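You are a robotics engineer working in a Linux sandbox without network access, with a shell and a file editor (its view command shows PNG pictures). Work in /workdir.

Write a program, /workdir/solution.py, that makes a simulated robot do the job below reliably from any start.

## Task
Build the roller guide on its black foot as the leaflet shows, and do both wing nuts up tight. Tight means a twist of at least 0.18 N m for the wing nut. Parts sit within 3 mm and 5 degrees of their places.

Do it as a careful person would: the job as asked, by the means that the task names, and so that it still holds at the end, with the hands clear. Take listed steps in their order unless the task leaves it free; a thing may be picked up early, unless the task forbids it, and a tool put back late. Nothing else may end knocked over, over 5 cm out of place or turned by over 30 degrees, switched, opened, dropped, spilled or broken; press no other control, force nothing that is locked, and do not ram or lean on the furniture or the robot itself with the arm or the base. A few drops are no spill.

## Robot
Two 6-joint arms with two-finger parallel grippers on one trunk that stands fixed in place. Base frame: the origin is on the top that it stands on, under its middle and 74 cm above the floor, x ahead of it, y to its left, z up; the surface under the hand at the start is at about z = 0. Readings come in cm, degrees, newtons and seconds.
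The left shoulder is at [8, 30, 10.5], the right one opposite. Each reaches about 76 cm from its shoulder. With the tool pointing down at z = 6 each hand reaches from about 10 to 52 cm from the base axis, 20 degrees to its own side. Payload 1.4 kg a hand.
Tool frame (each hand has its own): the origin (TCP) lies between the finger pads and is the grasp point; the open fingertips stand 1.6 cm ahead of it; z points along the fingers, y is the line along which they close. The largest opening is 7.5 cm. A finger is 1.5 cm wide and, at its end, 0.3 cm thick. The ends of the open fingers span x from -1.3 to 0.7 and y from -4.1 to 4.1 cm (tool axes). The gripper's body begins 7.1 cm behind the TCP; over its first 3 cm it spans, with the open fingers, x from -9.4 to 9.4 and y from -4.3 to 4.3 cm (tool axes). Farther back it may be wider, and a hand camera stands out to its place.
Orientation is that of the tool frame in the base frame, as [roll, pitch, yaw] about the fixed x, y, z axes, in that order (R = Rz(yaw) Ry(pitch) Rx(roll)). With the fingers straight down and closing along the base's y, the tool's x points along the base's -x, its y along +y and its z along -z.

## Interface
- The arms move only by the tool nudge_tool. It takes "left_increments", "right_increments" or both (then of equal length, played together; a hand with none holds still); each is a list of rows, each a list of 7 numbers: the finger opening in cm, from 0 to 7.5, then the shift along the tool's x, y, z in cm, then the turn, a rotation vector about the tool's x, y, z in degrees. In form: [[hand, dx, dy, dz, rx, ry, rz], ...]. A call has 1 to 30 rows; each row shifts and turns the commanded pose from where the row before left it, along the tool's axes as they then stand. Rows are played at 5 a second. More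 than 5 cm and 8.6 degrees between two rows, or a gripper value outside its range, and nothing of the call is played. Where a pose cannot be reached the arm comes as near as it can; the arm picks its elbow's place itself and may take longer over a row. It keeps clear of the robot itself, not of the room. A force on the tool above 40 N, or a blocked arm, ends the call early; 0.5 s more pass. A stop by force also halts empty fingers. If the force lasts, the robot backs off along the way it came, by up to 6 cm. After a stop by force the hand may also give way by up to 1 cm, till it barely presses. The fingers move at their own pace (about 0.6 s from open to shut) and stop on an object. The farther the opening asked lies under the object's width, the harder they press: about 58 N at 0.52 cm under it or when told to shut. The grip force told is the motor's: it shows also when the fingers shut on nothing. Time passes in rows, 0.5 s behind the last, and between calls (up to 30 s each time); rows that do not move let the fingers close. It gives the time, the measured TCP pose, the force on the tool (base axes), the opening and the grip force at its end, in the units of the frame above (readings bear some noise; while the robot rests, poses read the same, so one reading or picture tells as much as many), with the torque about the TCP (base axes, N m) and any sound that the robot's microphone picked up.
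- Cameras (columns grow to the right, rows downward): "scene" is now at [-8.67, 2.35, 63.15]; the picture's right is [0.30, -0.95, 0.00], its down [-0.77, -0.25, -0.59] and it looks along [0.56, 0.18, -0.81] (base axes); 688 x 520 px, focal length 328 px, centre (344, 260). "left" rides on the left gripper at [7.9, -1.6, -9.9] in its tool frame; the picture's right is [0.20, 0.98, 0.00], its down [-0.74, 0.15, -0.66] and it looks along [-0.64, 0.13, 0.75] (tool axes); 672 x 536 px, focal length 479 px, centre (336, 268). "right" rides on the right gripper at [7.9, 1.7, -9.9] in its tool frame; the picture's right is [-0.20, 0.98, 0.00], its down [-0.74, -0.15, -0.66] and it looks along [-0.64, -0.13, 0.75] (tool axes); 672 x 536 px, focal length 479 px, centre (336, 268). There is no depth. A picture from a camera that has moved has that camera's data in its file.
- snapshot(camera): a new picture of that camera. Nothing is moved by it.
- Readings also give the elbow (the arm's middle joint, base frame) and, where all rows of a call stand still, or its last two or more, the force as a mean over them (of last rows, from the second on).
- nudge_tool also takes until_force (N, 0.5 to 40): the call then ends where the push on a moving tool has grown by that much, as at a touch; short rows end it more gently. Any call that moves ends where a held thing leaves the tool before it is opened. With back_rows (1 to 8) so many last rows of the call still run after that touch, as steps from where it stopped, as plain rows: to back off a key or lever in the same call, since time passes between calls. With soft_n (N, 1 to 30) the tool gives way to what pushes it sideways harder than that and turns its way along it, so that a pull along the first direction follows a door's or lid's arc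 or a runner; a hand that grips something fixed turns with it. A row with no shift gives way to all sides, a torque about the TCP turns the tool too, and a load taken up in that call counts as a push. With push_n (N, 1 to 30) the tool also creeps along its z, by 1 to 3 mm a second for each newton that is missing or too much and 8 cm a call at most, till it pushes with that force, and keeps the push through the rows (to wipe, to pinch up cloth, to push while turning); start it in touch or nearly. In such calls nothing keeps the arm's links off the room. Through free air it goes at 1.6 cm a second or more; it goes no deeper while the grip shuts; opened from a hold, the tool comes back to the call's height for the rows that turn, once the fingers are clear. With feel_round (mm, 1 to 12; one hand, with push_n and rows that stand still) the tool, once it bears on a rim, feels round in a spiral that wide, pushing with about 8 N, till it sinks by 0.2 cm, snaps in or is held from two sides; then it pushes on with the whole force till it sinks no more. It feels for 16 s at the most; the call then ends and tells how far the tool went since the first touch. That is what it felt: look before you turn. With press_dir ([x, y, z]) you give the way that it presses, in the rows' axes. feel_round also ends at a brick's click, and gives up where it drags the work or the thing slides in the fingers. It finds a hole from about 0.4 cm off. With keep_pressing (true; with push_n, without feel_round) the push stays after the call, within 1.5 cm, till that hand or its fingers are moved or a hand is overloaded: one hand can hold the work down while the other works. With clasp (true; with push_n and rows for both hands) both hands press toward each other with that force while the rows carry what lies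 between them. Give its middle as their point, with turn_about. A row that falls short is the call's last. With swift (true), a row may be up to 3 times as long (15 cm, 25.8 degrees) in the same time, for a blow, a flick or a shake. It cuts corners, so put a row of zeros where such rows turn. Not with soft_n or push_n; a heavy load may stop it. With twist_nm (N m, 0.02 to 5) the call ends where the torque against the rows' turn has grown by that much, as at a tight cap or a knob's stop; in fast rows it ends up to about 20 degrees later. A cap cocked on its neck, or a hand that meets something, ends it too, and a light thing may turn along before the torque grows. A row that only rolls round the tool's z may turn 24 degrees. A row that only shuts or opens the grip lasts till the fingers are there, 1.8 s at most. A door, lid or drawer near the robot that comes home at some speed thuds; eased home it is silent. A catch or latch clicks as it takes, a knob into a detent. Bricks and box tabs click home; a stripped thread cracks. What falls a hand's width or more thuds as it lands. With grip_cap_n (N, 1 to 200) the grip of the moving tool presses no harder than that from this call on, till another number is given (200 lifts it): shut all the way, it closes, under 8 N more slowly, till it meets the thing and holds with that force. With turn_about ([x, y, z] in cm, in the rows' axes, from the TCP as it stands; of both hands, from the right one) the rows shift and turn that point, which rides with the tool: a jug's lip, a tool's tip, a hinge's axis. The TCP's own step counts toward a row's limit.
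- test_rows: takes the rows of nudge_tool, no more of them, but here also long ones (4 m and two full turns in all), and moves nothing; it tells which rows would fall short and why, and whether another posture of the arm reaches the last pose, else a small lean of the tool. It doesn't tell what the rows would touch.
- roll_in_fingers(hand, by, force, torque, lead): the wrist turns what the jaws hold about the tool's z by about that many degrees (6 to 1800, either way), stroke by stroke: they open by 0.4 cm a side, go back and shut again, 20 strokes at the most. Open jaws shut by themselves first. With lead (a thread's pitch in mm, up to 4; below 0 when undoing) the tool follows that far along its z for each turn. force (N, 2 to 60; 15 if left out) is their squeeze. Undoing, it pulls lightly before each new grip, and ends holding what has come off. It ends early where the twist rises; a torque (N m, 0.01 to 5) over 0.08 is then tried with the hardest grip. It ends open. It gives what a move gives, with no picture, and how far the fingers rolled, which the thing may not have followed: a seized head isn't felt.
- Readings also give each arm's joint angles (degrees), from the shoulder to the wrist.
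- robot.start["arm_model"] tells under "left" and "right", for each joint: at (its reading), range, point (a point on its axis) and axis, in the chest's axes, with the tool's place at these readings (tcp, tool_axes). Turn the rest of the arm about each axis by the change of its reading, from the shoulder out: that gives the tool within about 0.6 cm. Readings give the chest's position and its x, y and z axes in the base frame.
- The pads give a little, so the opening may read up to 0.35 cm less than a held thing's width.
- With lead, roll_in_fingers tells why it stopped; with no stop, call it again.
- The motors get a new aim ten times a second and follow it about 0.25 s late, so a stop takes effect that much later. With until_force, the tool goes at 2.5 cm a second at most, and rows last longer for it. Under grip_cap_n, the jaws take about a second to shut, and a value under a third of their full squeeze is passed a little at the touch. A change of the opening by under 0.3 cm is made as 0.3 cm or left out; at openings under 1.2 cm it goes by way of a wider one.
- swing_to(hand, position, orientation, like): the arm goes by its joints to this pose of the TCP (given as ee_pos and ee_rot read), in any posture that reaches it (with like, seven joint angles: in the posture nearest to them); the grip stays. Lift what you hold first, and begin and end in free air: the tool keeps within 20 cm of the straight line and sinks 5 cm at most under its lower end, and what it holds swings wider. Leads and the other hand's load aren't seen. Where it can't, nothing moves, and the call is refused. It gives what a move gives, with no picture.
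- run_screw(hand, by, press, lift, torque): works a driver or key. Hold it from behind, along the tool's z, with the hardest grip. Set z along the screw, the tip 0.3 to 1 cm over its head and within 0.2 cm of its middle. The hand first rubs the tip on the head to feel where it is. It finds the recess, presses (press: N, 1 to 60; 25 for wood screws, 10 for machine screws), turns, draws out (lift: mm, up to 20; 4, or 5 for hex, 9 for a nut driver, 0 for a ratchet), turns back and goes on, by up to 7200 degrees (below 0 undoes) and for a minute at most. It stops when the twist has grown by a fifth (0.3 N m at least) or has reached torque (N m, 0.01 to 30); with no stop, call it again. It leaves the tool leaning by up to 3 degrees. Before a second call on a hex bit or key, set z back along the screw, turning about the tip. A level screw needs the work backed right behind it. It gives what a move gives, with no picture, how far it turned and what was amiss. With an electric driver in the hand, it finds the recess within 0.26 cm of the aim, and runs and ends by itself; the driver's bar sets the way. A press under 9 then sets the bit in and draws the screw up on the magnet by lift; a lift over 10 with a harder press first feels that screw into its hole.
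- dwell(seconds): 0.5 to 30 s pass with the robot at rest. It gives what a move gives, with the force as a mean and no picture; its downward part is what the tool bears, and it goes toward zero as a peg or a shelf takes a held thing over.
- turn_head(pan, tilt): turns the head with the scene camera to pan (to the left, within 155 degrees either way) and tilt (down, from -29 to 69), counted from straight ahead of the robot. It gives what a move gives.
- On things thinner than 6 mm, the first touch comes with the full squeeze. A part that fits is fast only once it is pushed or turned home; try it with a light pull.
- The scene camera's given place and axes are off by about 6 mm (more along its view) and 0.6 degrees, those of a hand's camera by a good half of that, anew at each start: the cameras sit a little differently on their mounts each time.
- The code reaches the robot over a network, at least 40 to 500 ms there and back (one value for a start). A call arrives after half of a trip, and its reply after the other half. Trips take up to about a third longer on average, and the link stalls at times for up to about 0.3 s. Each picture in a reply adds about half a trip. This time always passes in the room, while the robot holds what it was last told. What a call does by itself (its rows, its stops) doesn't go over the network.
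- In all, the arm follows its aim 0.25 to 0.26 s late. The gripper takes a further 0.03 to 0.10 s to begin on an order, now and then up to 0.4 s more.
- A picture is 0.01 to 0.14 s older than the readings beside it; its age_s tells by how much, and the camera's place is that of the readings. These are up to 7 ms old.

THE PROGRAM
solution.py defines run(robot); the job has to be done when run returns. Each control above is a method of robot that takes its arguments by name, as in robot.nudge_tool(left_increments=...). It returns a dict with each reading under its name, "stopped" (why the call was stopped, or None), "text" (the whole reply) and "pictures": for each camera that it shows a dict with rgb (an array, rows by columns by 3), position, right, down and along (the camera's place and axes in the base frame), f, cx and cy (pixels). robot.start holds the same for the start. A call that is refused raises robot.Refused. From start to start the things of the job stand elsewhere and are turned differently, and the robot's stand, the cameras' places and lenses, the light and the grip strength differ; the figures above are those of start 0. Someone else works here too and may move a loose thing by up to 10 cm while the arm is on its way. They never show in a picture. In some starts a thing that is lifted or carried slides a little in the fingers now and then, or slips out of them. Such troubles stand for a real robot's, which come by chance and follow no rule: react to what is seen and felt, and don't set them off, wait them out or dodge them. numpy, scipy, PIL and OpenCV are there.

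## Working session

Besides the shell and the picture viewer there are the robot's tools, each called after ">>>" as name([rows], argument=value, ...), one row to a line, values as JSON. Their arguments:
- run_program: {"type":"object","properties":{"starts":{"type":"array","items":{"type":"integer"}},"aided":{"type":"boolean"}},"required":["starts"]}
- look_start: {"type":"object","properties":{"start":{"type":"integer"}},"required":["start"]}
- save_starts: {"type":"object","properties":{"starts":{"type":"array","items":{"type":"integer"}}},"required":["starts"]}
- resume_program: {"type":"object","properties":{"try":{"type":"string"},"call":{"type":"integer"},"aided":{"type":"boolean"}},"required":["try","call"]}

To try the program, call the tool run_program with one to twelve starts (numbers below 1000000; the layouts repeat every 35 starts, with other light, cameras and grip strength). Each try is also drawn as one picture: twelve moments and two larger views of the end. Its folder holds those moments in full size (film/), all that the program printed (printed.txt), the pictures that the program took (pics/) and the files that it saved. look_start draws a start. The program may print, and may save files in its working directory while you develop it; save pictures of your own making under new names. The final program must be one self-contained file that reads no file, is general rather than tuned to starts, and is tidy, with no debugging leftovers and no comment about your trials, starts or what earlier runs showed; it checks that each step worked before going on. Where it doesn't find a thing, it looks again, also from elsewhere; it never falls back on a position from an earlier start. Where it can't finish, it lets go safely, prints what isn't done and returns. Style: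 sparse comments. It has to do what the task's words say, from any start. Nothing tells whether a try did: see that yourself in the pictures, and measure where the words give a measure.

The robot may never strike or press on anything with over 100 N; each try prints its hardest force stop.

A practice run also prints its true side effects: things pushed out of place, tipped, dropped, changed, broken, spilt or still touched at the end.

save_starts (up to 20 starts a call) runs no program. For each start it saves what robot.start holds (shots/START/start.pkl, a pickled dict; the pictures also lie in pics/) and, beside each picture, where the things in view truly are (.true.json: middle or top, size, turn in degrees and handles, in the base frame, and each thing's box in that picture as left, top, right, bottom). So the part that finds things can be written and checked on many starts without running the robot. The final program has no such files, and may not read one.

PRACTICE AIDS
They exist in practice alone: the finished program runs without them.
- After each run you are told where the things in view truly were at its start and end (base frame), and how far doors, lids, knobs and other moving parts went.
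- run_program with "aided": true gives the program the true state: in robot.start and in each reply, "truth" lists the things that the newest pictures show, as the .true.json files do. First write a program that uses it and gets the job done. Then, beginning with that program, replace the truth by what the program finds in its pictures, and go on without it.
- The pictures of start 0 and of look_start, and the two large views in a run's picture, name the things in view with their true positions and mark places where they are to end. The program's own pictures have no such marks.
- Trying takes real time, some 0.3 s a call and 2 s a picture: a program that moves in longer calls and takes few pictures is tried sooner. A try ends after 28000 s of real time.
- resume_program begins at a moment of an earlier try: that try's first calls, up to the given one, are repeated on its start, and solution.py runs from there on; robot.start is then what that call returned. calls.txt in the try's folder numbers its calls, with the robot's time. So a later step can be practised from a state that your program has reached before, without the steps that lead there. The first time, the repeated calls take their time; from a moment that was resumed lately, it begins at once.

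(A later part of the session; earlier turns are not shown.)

```bash
cd /workdir; ls; wc -l dev/src/*.py dev/*.py
```

```text
__pycache__
dev
pics
runs
shots
solution.py
start0
v
   102 dev/src/a_base.py
   156 dev/src/b_shapes.py
   304 dev/src/c_belief.py
   101 dev/src/d_arm.py
   108 dev/src/e_motion.py
    74 dev/src/f_view.py
    87 dev/src/g_space.py
   192 dev/src/h_spot.py
  1124 dev/all.py
    73 dev/cal1.py
    26 dev/cal2.py
    36 dev/cal3.py
    13 dev/cal4.py
    37 dev/cal5.py
    23 dev/col.py
    24 dev/exp2.py
    34 dev/exp3.py
    40 dev/exp4.py
    11 dev/explib.py
    50 dev/harness.py
    35 dev/kin.py
    69 dev/lab.py
    31 dev/lib.py
    12 dev/lst.py
    14 dev/mont.py
    19 dev/t1.py
    32 dev/t10.py
    14 dev/t11.py
    11 dev/t12.py
    27 dev/t13.py
    14 dev/t14.py
    31 dev/t15.py
    26 dev/t2.py
    28 dev/t3.py
    18 dev/t4.py
    24 dev/t5.py
    16 dev/t6.py
    63 dev/t7.py
     7 dev/t8.py
     7 dev/t9.py
    39 dev/vis0.py
    81 dev/x1.py
    21 dev/x2.py
    18 dev/x3.py
    23 dev/x4.py
    21 dev/x5.py
    19 dev/x5b.py
    19 dev/x5c.py
  3354 total
```

```bash
cd /workdir; cat dev/src/a_base.py dev/src/b_shapes.py dev/src/c_belief.py
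```

```text
"""Builds the roller guide on its foot and tightens both wing nuts.

Lengths are in cm and angles in radians. Poses are 4 x 4 matrices in the base frame. One Kalman
filter holds the arms' kinematic errors, the hand cameras' mounts and the pose of every thing; it
is fed by fitting the things' outlines to the hand cameras' pictures.
"""
import itertools
from collections import namedtuple

import cv2
import numpy as np
from scipy.spatial import ConvexHull
from scipy.spatial.transform import Rotation

DEG = np.pi / 180
X, Y, Z = np.eye(3)


class Setback(Exception):
    """A step did not work and may be tried again."""


# ---------------------------------------------------------------- poses

def turn(vector):
    vector = np.asarray(vector, float)
    return Rotation.from_rotvec(vector.reshape(-1, 3)).as_matrix().reshape(vector.shape + (3,))


def turn_vector(R):
    return Rotation.from_matrix(R.reshape(-1, 3, 3)).as_rotvec().reshape(R.shape[:-1])


def frame(place=(0, 0, 0), R=np.eye(3)):
    place = np.asarray(place, float)
    T = np.zeros(np.broadcast_shapes(place.shape[:-1], R.shape[:-2]) + (4, 4))
    T[..., :3, :3], T[..., :3, 3], T[..., 3, 3] = R, place, 1
    return T


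def hinge(axis, angle):
    """Pose that turns about coordinate axis 0, 1 or 2."""
    i, j = (axis + 1) % 3, (axis + 2) % 3
    T = np.zeros(np.shape(angle) + (4, 4)) + np.eye(4)
    T[..., i, i] = T[..., j, j] = np.cos(angle)
    T[..., j, i], T[..., i, j] = np.sin(angle), -np.sin(angle)
    return T


def inverse(T):
    R = np.swapaxes(T[..., :3, :3], -1, -2)
    return frame(-(R @ T[..., :3, 3:])[..., 0], R)


def small(d):
    """Pose of a six-vector: shift, then rotation vector."""
    return frame(d[..., :3], turn(d[..., 3:]))


def gap(A, B):
    """The six-vector d with A = B @ small(d)."""
    D = inverse(B) @ A
    return np.concatenate([D[..., :3, 3], turn_vector(D[..., :3, :3])], -1)


def apply(T, points):
    return points @ np.swapaxes(T[..., :3, :3], -1, -2) + T[..., None, :3, 3]


def standing(x, y, z=0.0, yaw=0.0):
    return frame((x, y, z)) @ hinge(2, yaw)


def raised(T, height):
    return frame(np.multiply.outer(height, Z)) @ T


def heading(T):
    return np.arctan2(T[..., 1, 0], T[..., 0, 0])


def lean(T):
    return np.arccos(np.clip(T[..., 2, 2], -1, 1))


def pointing(yaw, pitch):
    """Tool orientation with level jaws, the fingers swung from straight down toward yaw."""
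    return hinge(2, yaw) @ hinge(1, np.pi - np.asarray(pitch))


def wrap(angle, period=2 * np.pi):
    return (angle + period / 2) % period - period / 2


def norm(v):
    return np.linalg.norm(v, axis=-1)


def unit(v):
    return v / np.maximum(norm(v), 1e-9)[..., None]


# ---------------------------------------------------------------- shapes

class Solid:
    """A convex solid."""

    def __init__(self, *corners):
        self.corners = np.vstack(corners).astype(float)
        self.hull = ConvexHull(self.corners)
        self.planes = np.unique(self.hull.equations.round(5), axis=0)

    def distance(self, points):
        return (points @ self.planes[:, :3].T + self.planes[:, 3]).max(-1)

    def hides(self, points, eye, grow=-0.04):
        """Whether the solid lies between the eye and each point."""
        at_eye = self.planes[:, :3] @ eye + self.planes[:, 3] - grow
        rate = (points - eye) @ self.planes[:, :3].T
        crossing = -at_eye / np.where(np.abs(rate) < 1e-9, 1e-9, rate)
        enter = np.where(rate < 0, crossing, 0).max(1)
        return enter < np.where(rate >= 0, crossing, 1).min(1).clip(max=1)

    def edges(self):
        """Each edge as its two ends and the normals of its two faces."""
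        hull = self.hull
        for face, others in enumerate(hull.neighbors):
            for k, other in enumerate(others):
                normals = hull.equations[[face, other], :3]
                if other > face and normals[0] @ normals[1] < 0.9999:
                    yield (*self.corners[np.delete(hull.simplices[face], k)], *normals)

    def skin(self, spacing):
        """Points spread over the surface."""
        points = []
        for a, b, c in self.corners[self.hull.simplices]:
            n = int(max(norm(b - a), norm(c - a), norm(c - b)) / spacing * 1.5) + 1
            u, v = np.array([(i, j) for i in range(n + 1) for j in range(n + 1 - i)]).T / n
            points.append(a + np.outer(u, b - a) + np.outer(v, c - a))
        points = np.vstack(points)
        return points[np.unique((points / spacing).round(), axis=0, return_index=True)[1]]


def circle(radius, z, x=0.0, y=0.0, sides=32):
    a = np.arange(sides) * 2 * np.pi / sides
    return np.c_[x + radius * np.cos(a), y + radius * np.sin(a), np.full(sides, z)]


def rod(radius, low, high, x=0.0, y=0.0, chamfer=0.0, sides=32):
    rings = [(radius, low + chamfer), (radius, high - chamfer)]
    if chamfer:
        rings += [(radius - chamfer, low), (radius - chamfer, high)]
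    return Solid(*(circle(r, z, x, y, sides) for r, z in rings))


def slab(length, width, low, high, corner=0.3):
    ring = circle(corner, 0, sides=16) @ turn(np.pi / 16 * Z) / np.cos(np.pi / 16)
    ring += np.sign(ring) * (length / 2 - corner, width / 2 - corner, 0)
    return Solid(ring + low * Z, ring + high * Z)


def box(xs, ys, zs):
    return Solid(list(itertools.product(xs, ys, zs)))


class Shape:
    """Convex solids plus the rims of holes, each rim as (circle, 1 if it faces up else -1)."""

    def __init__(self, solids, rims=(), step=0.25, spacing=0.4):
        self.solids = solids
        self.corners = np.vstack([s.corners for s in solids])
        self.middle = (self.corners.min(0) + self.corners.max(0)) / 2
        self.radius = norm(self.corners - self.middle).max()
        self.skin = np.vstack([s.skin(spacing) for s in solids])
        pieces = [(*edge, 0) for s in solids for edge in s.edges()]
        for ring, side in rims:
            pieces += [(a, b, side * Z, unit(np.cross(b - a, Z)), 1)
                       for a, b in zip(ring, np.roll(ring, -1, 0))]
        rows = []
        for a, b, n, m, rim in pieces:
            count = int(norm(b - a) / step) + 1
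            rows += [np.r_[a + (b - a) * (i + 0.5) / count, (b - a) / count, n, m, rim]
                     for i in range(count)]
        rows = np.array(rows)
        self.points, self.spans, self.left, self.right = np.split(rows[:, :12], 4, 1)
        self.rim = rows[:, 12] > 0
        self.sharp = ((self.left * self.right).sum(1) < 0.5) & ~self.rim

    def outline(self, eye):
        """The edges seen from an eye: points, spans, outward directions and how plain they are."""
        sight = unit(eye - self.points)
        left, right = (sight * self.left).sum(1), (sight * self.right).sum(1)
        border = (left * right < 0) & ~self.rim
        shown = border | (self.sharp & (left > 0) & (right > 0)) | (self.rim & (left > 0.2))
        for solid in self.solids:
            shown[shown] = ~solid.hides(self.points[shown], eye)
        outward = np.where(self.rim[:, None], -self.right, self.left + self.right)
        plain = np.where(border | self.rim, 1.0, 0.4)
        return self.points[shown], self.spans[shown], outward[shown], plain[shown]


def tube(radius, height, bore, chamfer):
    return Shape([rod(radius, 0, height, chamfer=chamfer, sides=40)],
                 [(circle(bore, height - chamfer / 2), 1), (circle(bore, chamfer / 2), -1)])


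def wing(side):
    profile = [(0.45, 0.1), (0.45, 0.85), (1.2, 1.65), (1.45, 1.7), (1.6, 1.45), (1.25, 0.65)]
    return Solid([(side * x, y, z) for x, z in profile for y in (-0.14, 0.14)])


def leaflet(depth):
    """The leaflet's corners, from the middle of its lower edge, and their copies that far behind."""
    return [(x + back, y, z) for x, z in ((0, 0), (15.3, 26.4)) for y in (-21.4, 21.4) for back in (0, depth)]


def finger(side, opening):
    """A finger's solids, from sections: z, the back and front x, the inner y and the outer ones."""
    sections = [(1.45, -0.48, 0.57, 0.01, 0.25, 0.28), (0.55, -1.38, 0.57, 0.01, 0.05, 0.45),
                (-1.25, -2.95, 0.58, 0.09, 0.1, 0.76), (-4.68, -5.83, 0.59, 0.3, 1.2, 2.19),
                (-5.6, -8.8, 0.6, 0.3, 2.7, 2.6), (-7.1, -8.8, 0.6, 0.3, 2.7, 2.6)]
    rings = [[(x, side * (opening / 2 + y), z) for x, y in
              ((back, inner), (front, inner), (back, outer_back), (front, outer_front))]
             for z, back, front, inner, outer_back, outer_front in sections]
    return [Solid(a, b) for a, b in zip(rings, rings[1:])]


OPEN = 7.5
FOOT_TOP, STUD_TOP = 1.6, 6.7
SOCKETS, STUDS = (-3.6, 0.0, 3.6), (-6.3, 6.3)
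STAND_HOLES, BOARD_PEGS, TRAY_PEGS = (-4.5, 0.0, 4.5), (-5.0, 0.0, 5.0), (-2.5, 2.5)

SHAPES = {
    "foot": Shape(
        [slab(18, 8, 0, FOOT_TOP, 0.5)]
        + [rod(0.3, FOOT_TOP - 0.2, STUD_TOP, x, chamfer=0.1, sides=20) for x in STUDS],
        [(circle(r, FOOT_TOP, x, sides=24), 1) for x in SOCKETS for r in (0.44, 0.75)]
        + [(circle(0.35, FOOT_TOP, x, y, 12), 1) for x in (-7.9, 7.9) for y in (-2.9, 2.9)], 0.4),
    "axle": Shape([rod(0.4, 0, 5.4, chamfer=0.12)]),
    "washer": tube(1.2, 0.3, 0.43, 0.03),
    "bush": tube(0.7, 2.8, 0.43, 0.08),
    "roller": tube(1.6, 2.6, 0.73, 0.06),
    "spacer": tube(0.65, 3.2, 0.33, 0.05),
    "rail": Shape(
        [slab(14.8, 3.8, 0, 0.3), slab(14.4, 3.0, 0.1, 1.2, 0.6)],
        [(circle(0.45, 1.2, x, sides=20), 1) for x in SOCKETS]
        + [(circle(0.35, 1.2, x, sides=20), 1) for x in STUDS], 0.4),
    "nut": Shape([Solid(circle(0.7, 0), circle(0.55, 0.9)), wing(1), wing(-1)],
                 [(circle(0.3, 0.9, sides=20), 1)], 0.15, 0.3),
    "stand": Shape([slab(14, 4.4, 0, 2.2, 0.4)], step=0.5, spacing=0.7),
    "board": Shape([slab(15, 12, 0, 0.8)] + [rod(0.75, 0.6, 1.7, x, -3, sides=16) for x in BOARD_PEGS]
                   + [rod(0.28, 0.6, 1.8, x, 3, sides=12) for x in BOARD_PEGS], step=0.5, spacing=0.7),
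    "tray": Shape([slab(10, 4.4, 0, 0.8)] + [rod(0.22, 0.6, 1.8, x, sides=12) for x in TRAY_PEGS],
                  step=0.5, spacing=0.7),
    "leaflet": Shape([Solid(leaflet(0.2))], step=1.0, spacing=1.2),
    "jaws": Shape(finger(-1, OPEN)[:3] + finger(1, OPEN)[:3], step=0.1),
}
FINGERS = {side: finger(side, 0) for side in (-1, 1)}
# ---------------------------------------------------------------- estimation

class Belief:
    """Mean and covariance of all that is estimated."""

    def __init__(self):
        self.mean, self.cov = np.zeros(0), np.zeros((0, 0))

    def add(self, sigmas):
        n = len(self.mean)
        self.mean = np.pad(self.mean, (0, len(sigmas)))
        self.cov = np.pad(self.cov, (0, len(sigmas)))
        part = slice(n, len(self.mean))
        self.loosen(part, sigmas)
        return part

    def loosen(self, part, sigmas):
        self.cov[part, part] += np.diag(np.square(sigmas))

    def fade(self, part, kept, sigmas):
        """Keep a share of a part and make up the rest with fresh noise."""
        kept = np.ones(len(sigmas)) * kept
        self.mean[part] *= kept
        self.cov[part] *= kept[:, None]
        self.cov[:, part] *= kept
        self.loosen(part, np.sqrt(1 - kept ** 2) * sigmas)

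    def linearised(self, pose_of):
        """A pose that depends on the state, and its derivative."""
        n = len(self.mean)
        poses = pose_of(self.mean + np.vstack([np.zeros(n), 1e-5 * np.eye(n)]))
        return poses[0], gap(poses[1:], poses[0]).T / 1e-5

    def spread(self, pose_of):
        pose, H = self.linearised(pose_of)
        return pose, H @ self.cov @ H.T

    def update(self, pose_of, fit):
        prior = self.mean
        for _ in range(3):
            pose, H = self.linearised(pose_of)
            PH = self.cov @ H.T
            gain = PH @ np.linalg.inv(np.eye(6) + fit.information @ H @ PH)
            miss = H @ (self.mean - prior) - gap(pose, fit.pose)
            self.mean = prior + gain @ (fit.pull + fit.information @ miss)
        self.cov = self.cov - gain @ fit.information @ PH.T
        self.cov = (self.cov + self.cov.T) / 2

    def redefine(self, part, pose_of):
        """Let a part stand for the error of another pose; gives that pose."""
        pose, H = self.linearised(pose_of)
        G = np.eye(len(self.mean))
        G[part] = H
        self.cov = G @ self.cov @ G.T
        self.mean[part] = 0
        return pose


class Body:
    """A thing with its pose in the frame of its holder: the table (None), an arm or another thing."""

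    def __init__(self, belief, kind, pose, sigmas, holder=None):
        self.belief, self.kind = belief, kind
        self.part = belief.add(sigmas)
        self.origin, self.holder = pose, holder

    @property
    def shape(self):
        return SHAPES[self.kind]

    def local(self, state=None):
        state = self.belief.mean if state is None else state
        return self.origin @ small(state[..., self.part])

    def pose(self, state=None):
        return self.holder.pose(state) @ self.local(state) if self.holder else self.local(state)

    def middle(self):
        return apply(self.pose(), self.shape.middle[None])[0]

    def hand_to(self, holder):
        self.origin = self.belief.redefine(self.part, lambda state: inverse(holder.pose(state)) @ self.pose(state)
                                           if holder else self.pose(state))
        self.holder = holder

    def reset(self, pose, sigmas, holder=None):
        self.origin, self.holder = pose, holder
        self.belief.fade(self.part, 0, np.asarray(sigmas, float))

    def loosen(self, sigmas):
        self.belief.loosen(self.part, sigmas)


def slack(across, up=0.01, tilt=0.1, yaw=0.0):
    """Uncertainty of a standing thing, with the angles in degrees."""
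    return np.array([across, across, up, tilt * DEG, tilt * DEG, yaw * DEG])


# ---------------------------------------------------------------- pictures

SEARCH_TOLERANCES = (7.0, 3.5, 1.8)


def sample(image, pixels):
    flat = np.asarray(pixels, np.float32).reshape(len(pixels), -1, 2)
    values = cv2.remap(image, flat, None, cv2.INTER_LINEAR, borderMode=cv2.BORDER_REPLICATE)
    return values.reshape(pixels.shape[:-1] + image.shape[2:])


class Picture:
    def __init__(self, data):
        axes = np.array([data["right"], data["down"], data["along"]]).T
        self.pose = frame(data["position"], turn(turn_vector(axes)))
        self.focal, self.centre = data["f"], np.array([data["cx"], data["cy"]]) - 0.5
        self.rgb = np.asarray(data["rgb"], np.float32)[..., :3]
        self.size = np.array(self.rgb.shape[1::-1])
        smooth = cv2.GaussianBlur(self.rgb, (0, 0), 0.8)
        self.slopes = [cv2.Sobel(smooth, -1, dx, 1 - dx, ksize=1, scale=0.5) for dx in (1, 0)]
        level = cv2.GaussianBlur(smooth.mean(2), (0, 0), 3)
        self.faint = 1.0 + 0.008 * level
        log = np.log(smooth + 6)
        self.colour = np.dstack([log[..., 0] - log[..., 1], log[..., 2] - log[..., 1], log[..., 1]])
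        self.wood = self.wood_colour()
        self.edge_maps = {}

    def wood_colour(self):
        """Log colour (red and blue over green, and green) of the table in this light."""
        pixels = np.mgrid[:self.size[0]:4, :self.size[1]:4].reshape(2, -1).T
        colours = self.colour[pixels[:, 1], pixels[:, 0]]
        red, blue, light = colours.T
        woody = (red - blue > 0.1) & (red < 0.22) & (blue > -0.3) & (light > 4.3)
        near = norm(self.on_plane(pixels, 0) - (25, 0, 0)) < 40
        for chosen in (woody & near, woody):
            if chosen.sum() > 300:
                return np.median(colours[chosen], 0)
        return np.array([0.08, -0.15, 5.1])

    def tint(self, name):
        """How well each pixel has a colour, from 0 to 1."""
        red, blue, light = np.moveaxis(self.colour - self.wood, -1, 0)
        margins = {"orange": lambda: np.minimum(red - 0.19, -blue - 0.05),
                   "gold": lambda: np.minimum(-blue - 0.13, 0.27 - red),
                   "blue": lambda: blue - red - 0.5,
                   "black": lambda: np.minimum(0.5 - blue + red, np.minimum(-light - 0.3, blue) / 2),
                   "grey": lambda: np.minimum(0.55 - blue + red, np.minimum(0.16 - red, blue + 0.18))}
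        return np.clip(0.5 + 10 * margins[name](), 0, 1).astype(np.float32)

    def edge_map(self, tolerance):
        """Nearness to an edge, for eight directions of its normal."""
        if tolerance not in self.edge_maps:
            gx, gy = self.slopes
            xx, yy, xy = (gx * gx).sum(2), (gy * gy).sum(2), (gx * gy).sum(2)
            strength = np.sqrt(np.hypot(xx - yy, 2 * xy)) / self.faint
            angle = np.arctan2(2 * xy, xx - yy) / 2
            u, v = np.meshgrid(*map(np.arange, self.size))
            here, step = np.dstack([u, v]), np.dstack([np.cos(angle), np.sin(angle)])
            crest = (strength > 1.2) & (strength >= np.maximum(sample(strength, here + step),
                                                               sample(strength, here - step)))
            maps = []
            for k in range(8):
                edges = crest & (np.abs(wrap(angle - k * np.pi / 8, np.pi)) < 0.3)
                maps.append(cv2.distanceTransform((~edges).astype(np.uint8), cv2.DIST_L2, 3))
            for t in SEARCH_TOLERANCES:
                near = np.exp(-np.square(np.minimum(maps, 50) / t))
                self.edge_maps[t] = near - 0.5 * near.mean(0)
        return self.edge_maps[tolerance]

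    def on_plane(self, pixels, height):
        """Where rays meet a level plane, going by the camera's given pose."""
        rays = self.rays(pixels) @ self.pose[:3, :3].T
        return self.pose[:3, 3] + rays * (height - self.pose[2, 3]) / np.minimum(rays[..., 2:], -0.01)

    def project(self, points):
        """Pixels of points in the camera's frame."""
        return self.centre + self.focal * points[..., :2] / np.maximum(points[..., 2:], 0.5)

    def rays(self, pixels):
        flat = (np.asarray(pixels) - self.centre) / self.focal
        return np.concatenate([flat, np.ones_like(flat[..., :1])], -1)

    def inside(self, pixels, margin=3):
        return np.all((pixels > margin) & (pixels < self.size - 1 - margin), -1)

    def contrast(self, pixels, normals):
        """Strength of an edge across each normal, 1 being just noticeable."""
        gx, gy = (sample(slope, pixels) for slope in self.slopes)
        nx, ny = normals[..., :1], normals[..., 1:]
        across, along = norm(gx * nx + gy * ny), norm(gy * nx - gx * ny)
        return np.maximum(across - 0.8 * along, 0) / sample(self.faint, pixels)

    def find_edges(self, pixels, normals, reach):
        """Distance along each normal to the likeliest edge, and its strength."""
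        steps = np.arange(-reach - 1, reach + 1.01, 0.5)
        lines = pixels[:, None] + normals[:, None] * steps[:, None]
        side = normals[:, None, ::-1] * (1, -1)
        strength = sum(self.contrast(lines + k * side, normals[:, None]) for k in (-1, 0, 1)) / 3
        a, b, c = strength[:, :-2], strength[:, 1:-1], strength[:, 2:]
        merit = np.sqrt(b) * np.exp(-(steps[1:-1] / reach) ** 2) * (b > a) * (b >= c)
        best = np.arange(len(pixels)), merit.argmax(1)
        a, b, c = a[best], b[best], c[best]
        distance = steps[1:-1][best[1]] + 0.25 * (a - c) / np.minimum(a - 2 * b + c, -1e-6)
        return distance.clip(-reach - 1, reach + 1), b * (merit[best] > 0)


class Outline:
    """What the camera can see of a shape at a pose in the camera's frame."""

    def __init__(self, picture, shape, pose, screens):
        self.picture = picture
        points, spans, outward, plain = shape.outline(inverse(pose)[:3, 3])
        seen = apply(pose, points)
        pixels = picture.project(seen)
        along = picture.project(apply(pose, points + 0.01 * spans)) - pixels
        weights = 100 * norm(along) * plain
        shown = picture.inside(pixels) & (seen[:, 2] > 2)
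        for solid, to_solid in screens:
            shown[shown] = ~solid.hides(apply(to_solid, seen[shown]), to_solid[:3, 3], 0.03)
        self.share = weights[shown].sum() / max(weights.sum(), 1e-9)
        normals = unit(along)[:, ::-1] * (1, -1)
        out = picture.project(apply(pose, points + 0.01 * outward)) - pixels
        normals *= np.where((normals * out).sum(1) < 0, -1, 1)[:, None]
        self.points, self.spans, self.pixels = points[shown], spans[shown], pixels[shown]
        self.normals, self.weights = normals[shown], weights[shown]
        self.length = self.weights.sum()

    def offsets(self, poses):
        moved = self.picture.project(apply(poses, self.points)) - self.pixels
        return (moved * self.normals).sum(-1)

    def agreement(self):
        distance, strength = self.picture.find_edges(self.pixels, self.normals, 2.0)
        hit = np.exp(-(distance / 1.6) ** 2) * np.clip(strength - 0.3, 0, 1)
        return hit @ self.weights / self.length


def search(picture, shape, expected, cov, tint, rng, count=4000):
    """The likeliest poses, with their merits, among those that a covariance allows."""
    outline = Outline(picture, shape, expected, [])
    if outline.length < 30:
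        return []
    chosen = np.searchsorted(np.cumsum(outline.weights), (np.arange(64) + 0.5) / 64 * outline.length)
    points, spans = outline.points[chosen], outline.spans[chosen]
    inner = shape.skin[rng.integers(len(shape.skin), size=16)]
    values, vectors = np.linalg.eigh(cov)
    root = vectors * np.sqrt(values.clip(0))
    J = outline.offsets(expected @ small(1e-3 * root.T)).T[chosen] / 1e-3
    _, motions, basis = np.linalg.svd(J / 8, full_matrices=False)
    root = root @ basis.T
    tries = 1.4 * rng.standard_normal((count, 6)) * (motions > 1)
    for tolerance in SEARCH_TOLERANCES:
        poses = expected @ small(tries @ root.T)
        pixels = picture.project(apply(poses, points))
        along = picture.project(apply(poses, points + spans)) - pixels
        bins = np.round(np.arctan2(along[..., 0], -along[..., 1]) / np.pi * 8).astype(int) % 8
        u, v = np.moveaxis(pixels.round().clip(0, picture.size - 1).astype(int), -1, 0)
        edges = np.where(picture.inside(pixels), picture.edge_map(tolerance)[bins, v, u], 0.2).mean(1)
        colour = sample(tint, picture.project(apply(poses, inner))).mean(1)
        merits = edges * (0.3 + np.minimum(colour, 0.7)) - 0.004 * (tries ** 2).sum(1)
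        order = np.argsort(-merits)
        best = []
        while len(order) and len(best) < 16:
            best.append(order[0])
            order = order[norm((tries[order] - tries[order[0]]) * motions) > tolerance]
        jitter = np.minimum(0.6 * tolerance / (motions + 1e-6), 0.7) * (motions > 0.5)
        tries = np.repeat(tries[best], count // 64, 0)
        tries += jitter * rng.standard_normal(tries.shape)
    return [(merits[i], poses[i]) for i in best[:3]]


class Fit:
    """A shape's pose in the camera's frame, drawn from a guess toward the picture's edges."""

    def __init__(self, picture, shape, expected, cov, screens, guess=None, reaches=(5, 3, 2)):
        shift = np.zeros(6) if guess is None else gap(guess, expected)
        self.pose, self.score, self.length, self.surprise = expected, 0.0, 0.0, 0.0
        steps = small(1e-4 * np.eye(6))
        for reach in reaches:
            pose = expected @ small(shift)
            outline = Outline(picture, shape, pose, screens)
            if outline.length < 30:
                return
            distance, strength = picture.find_edges(outline.pixels, outline.normals, reach)
            trust = outline.weights * np.clip(strength / 2 - 0.25, 0, 1)
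            trust *= min(1 / 6, 120 / outline.length) / max(0.7, reach / 4) ** 2
            # A seventh unknown lets the whole outline swell, as blur and glare make it do.
            J = np.c_[outline.offsets(pose @ steps).T / 1e-4, np.ones(len(trust))]
            wanted = distance + J[:, :6] @ shift
            wide = np.diag(np.full(7, 0.3 ** 2))
            wide[:6, :6] = cov
            answer = np.r_[shift, 0]
            for scale in (reach / 1.5, reach / 2.5, reach / 3.5):
                weights = trust / (1 + ((wanted - J @ answer) / scale) ** 2)
                info = J.T @ (J * weights[:, None])
                answer = wide @ np.linalg.solve(np.eye(7) + info @ wide, J.T @ (weights * wanted))
            shift = answer[:6]
        self.pose = expected @ small(shift)
        self.information = info[:6, :6] - np.outer(info[6, :6], info[6, :6]) / (info[6, 6] + 0.3 ** -2)
        self.pull = J[:, :6].T @ (weights * (wanted - J @ answer))
        self.surprise = np.sqrt(max(shift @ self.pull, 0))
        outline = Outline(picture, shape, self.pose, screens)
        self.length, self.share = outline.length, outline.share
        self.score = outline.agreement() if outline.length >= 30 else 0.0
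```

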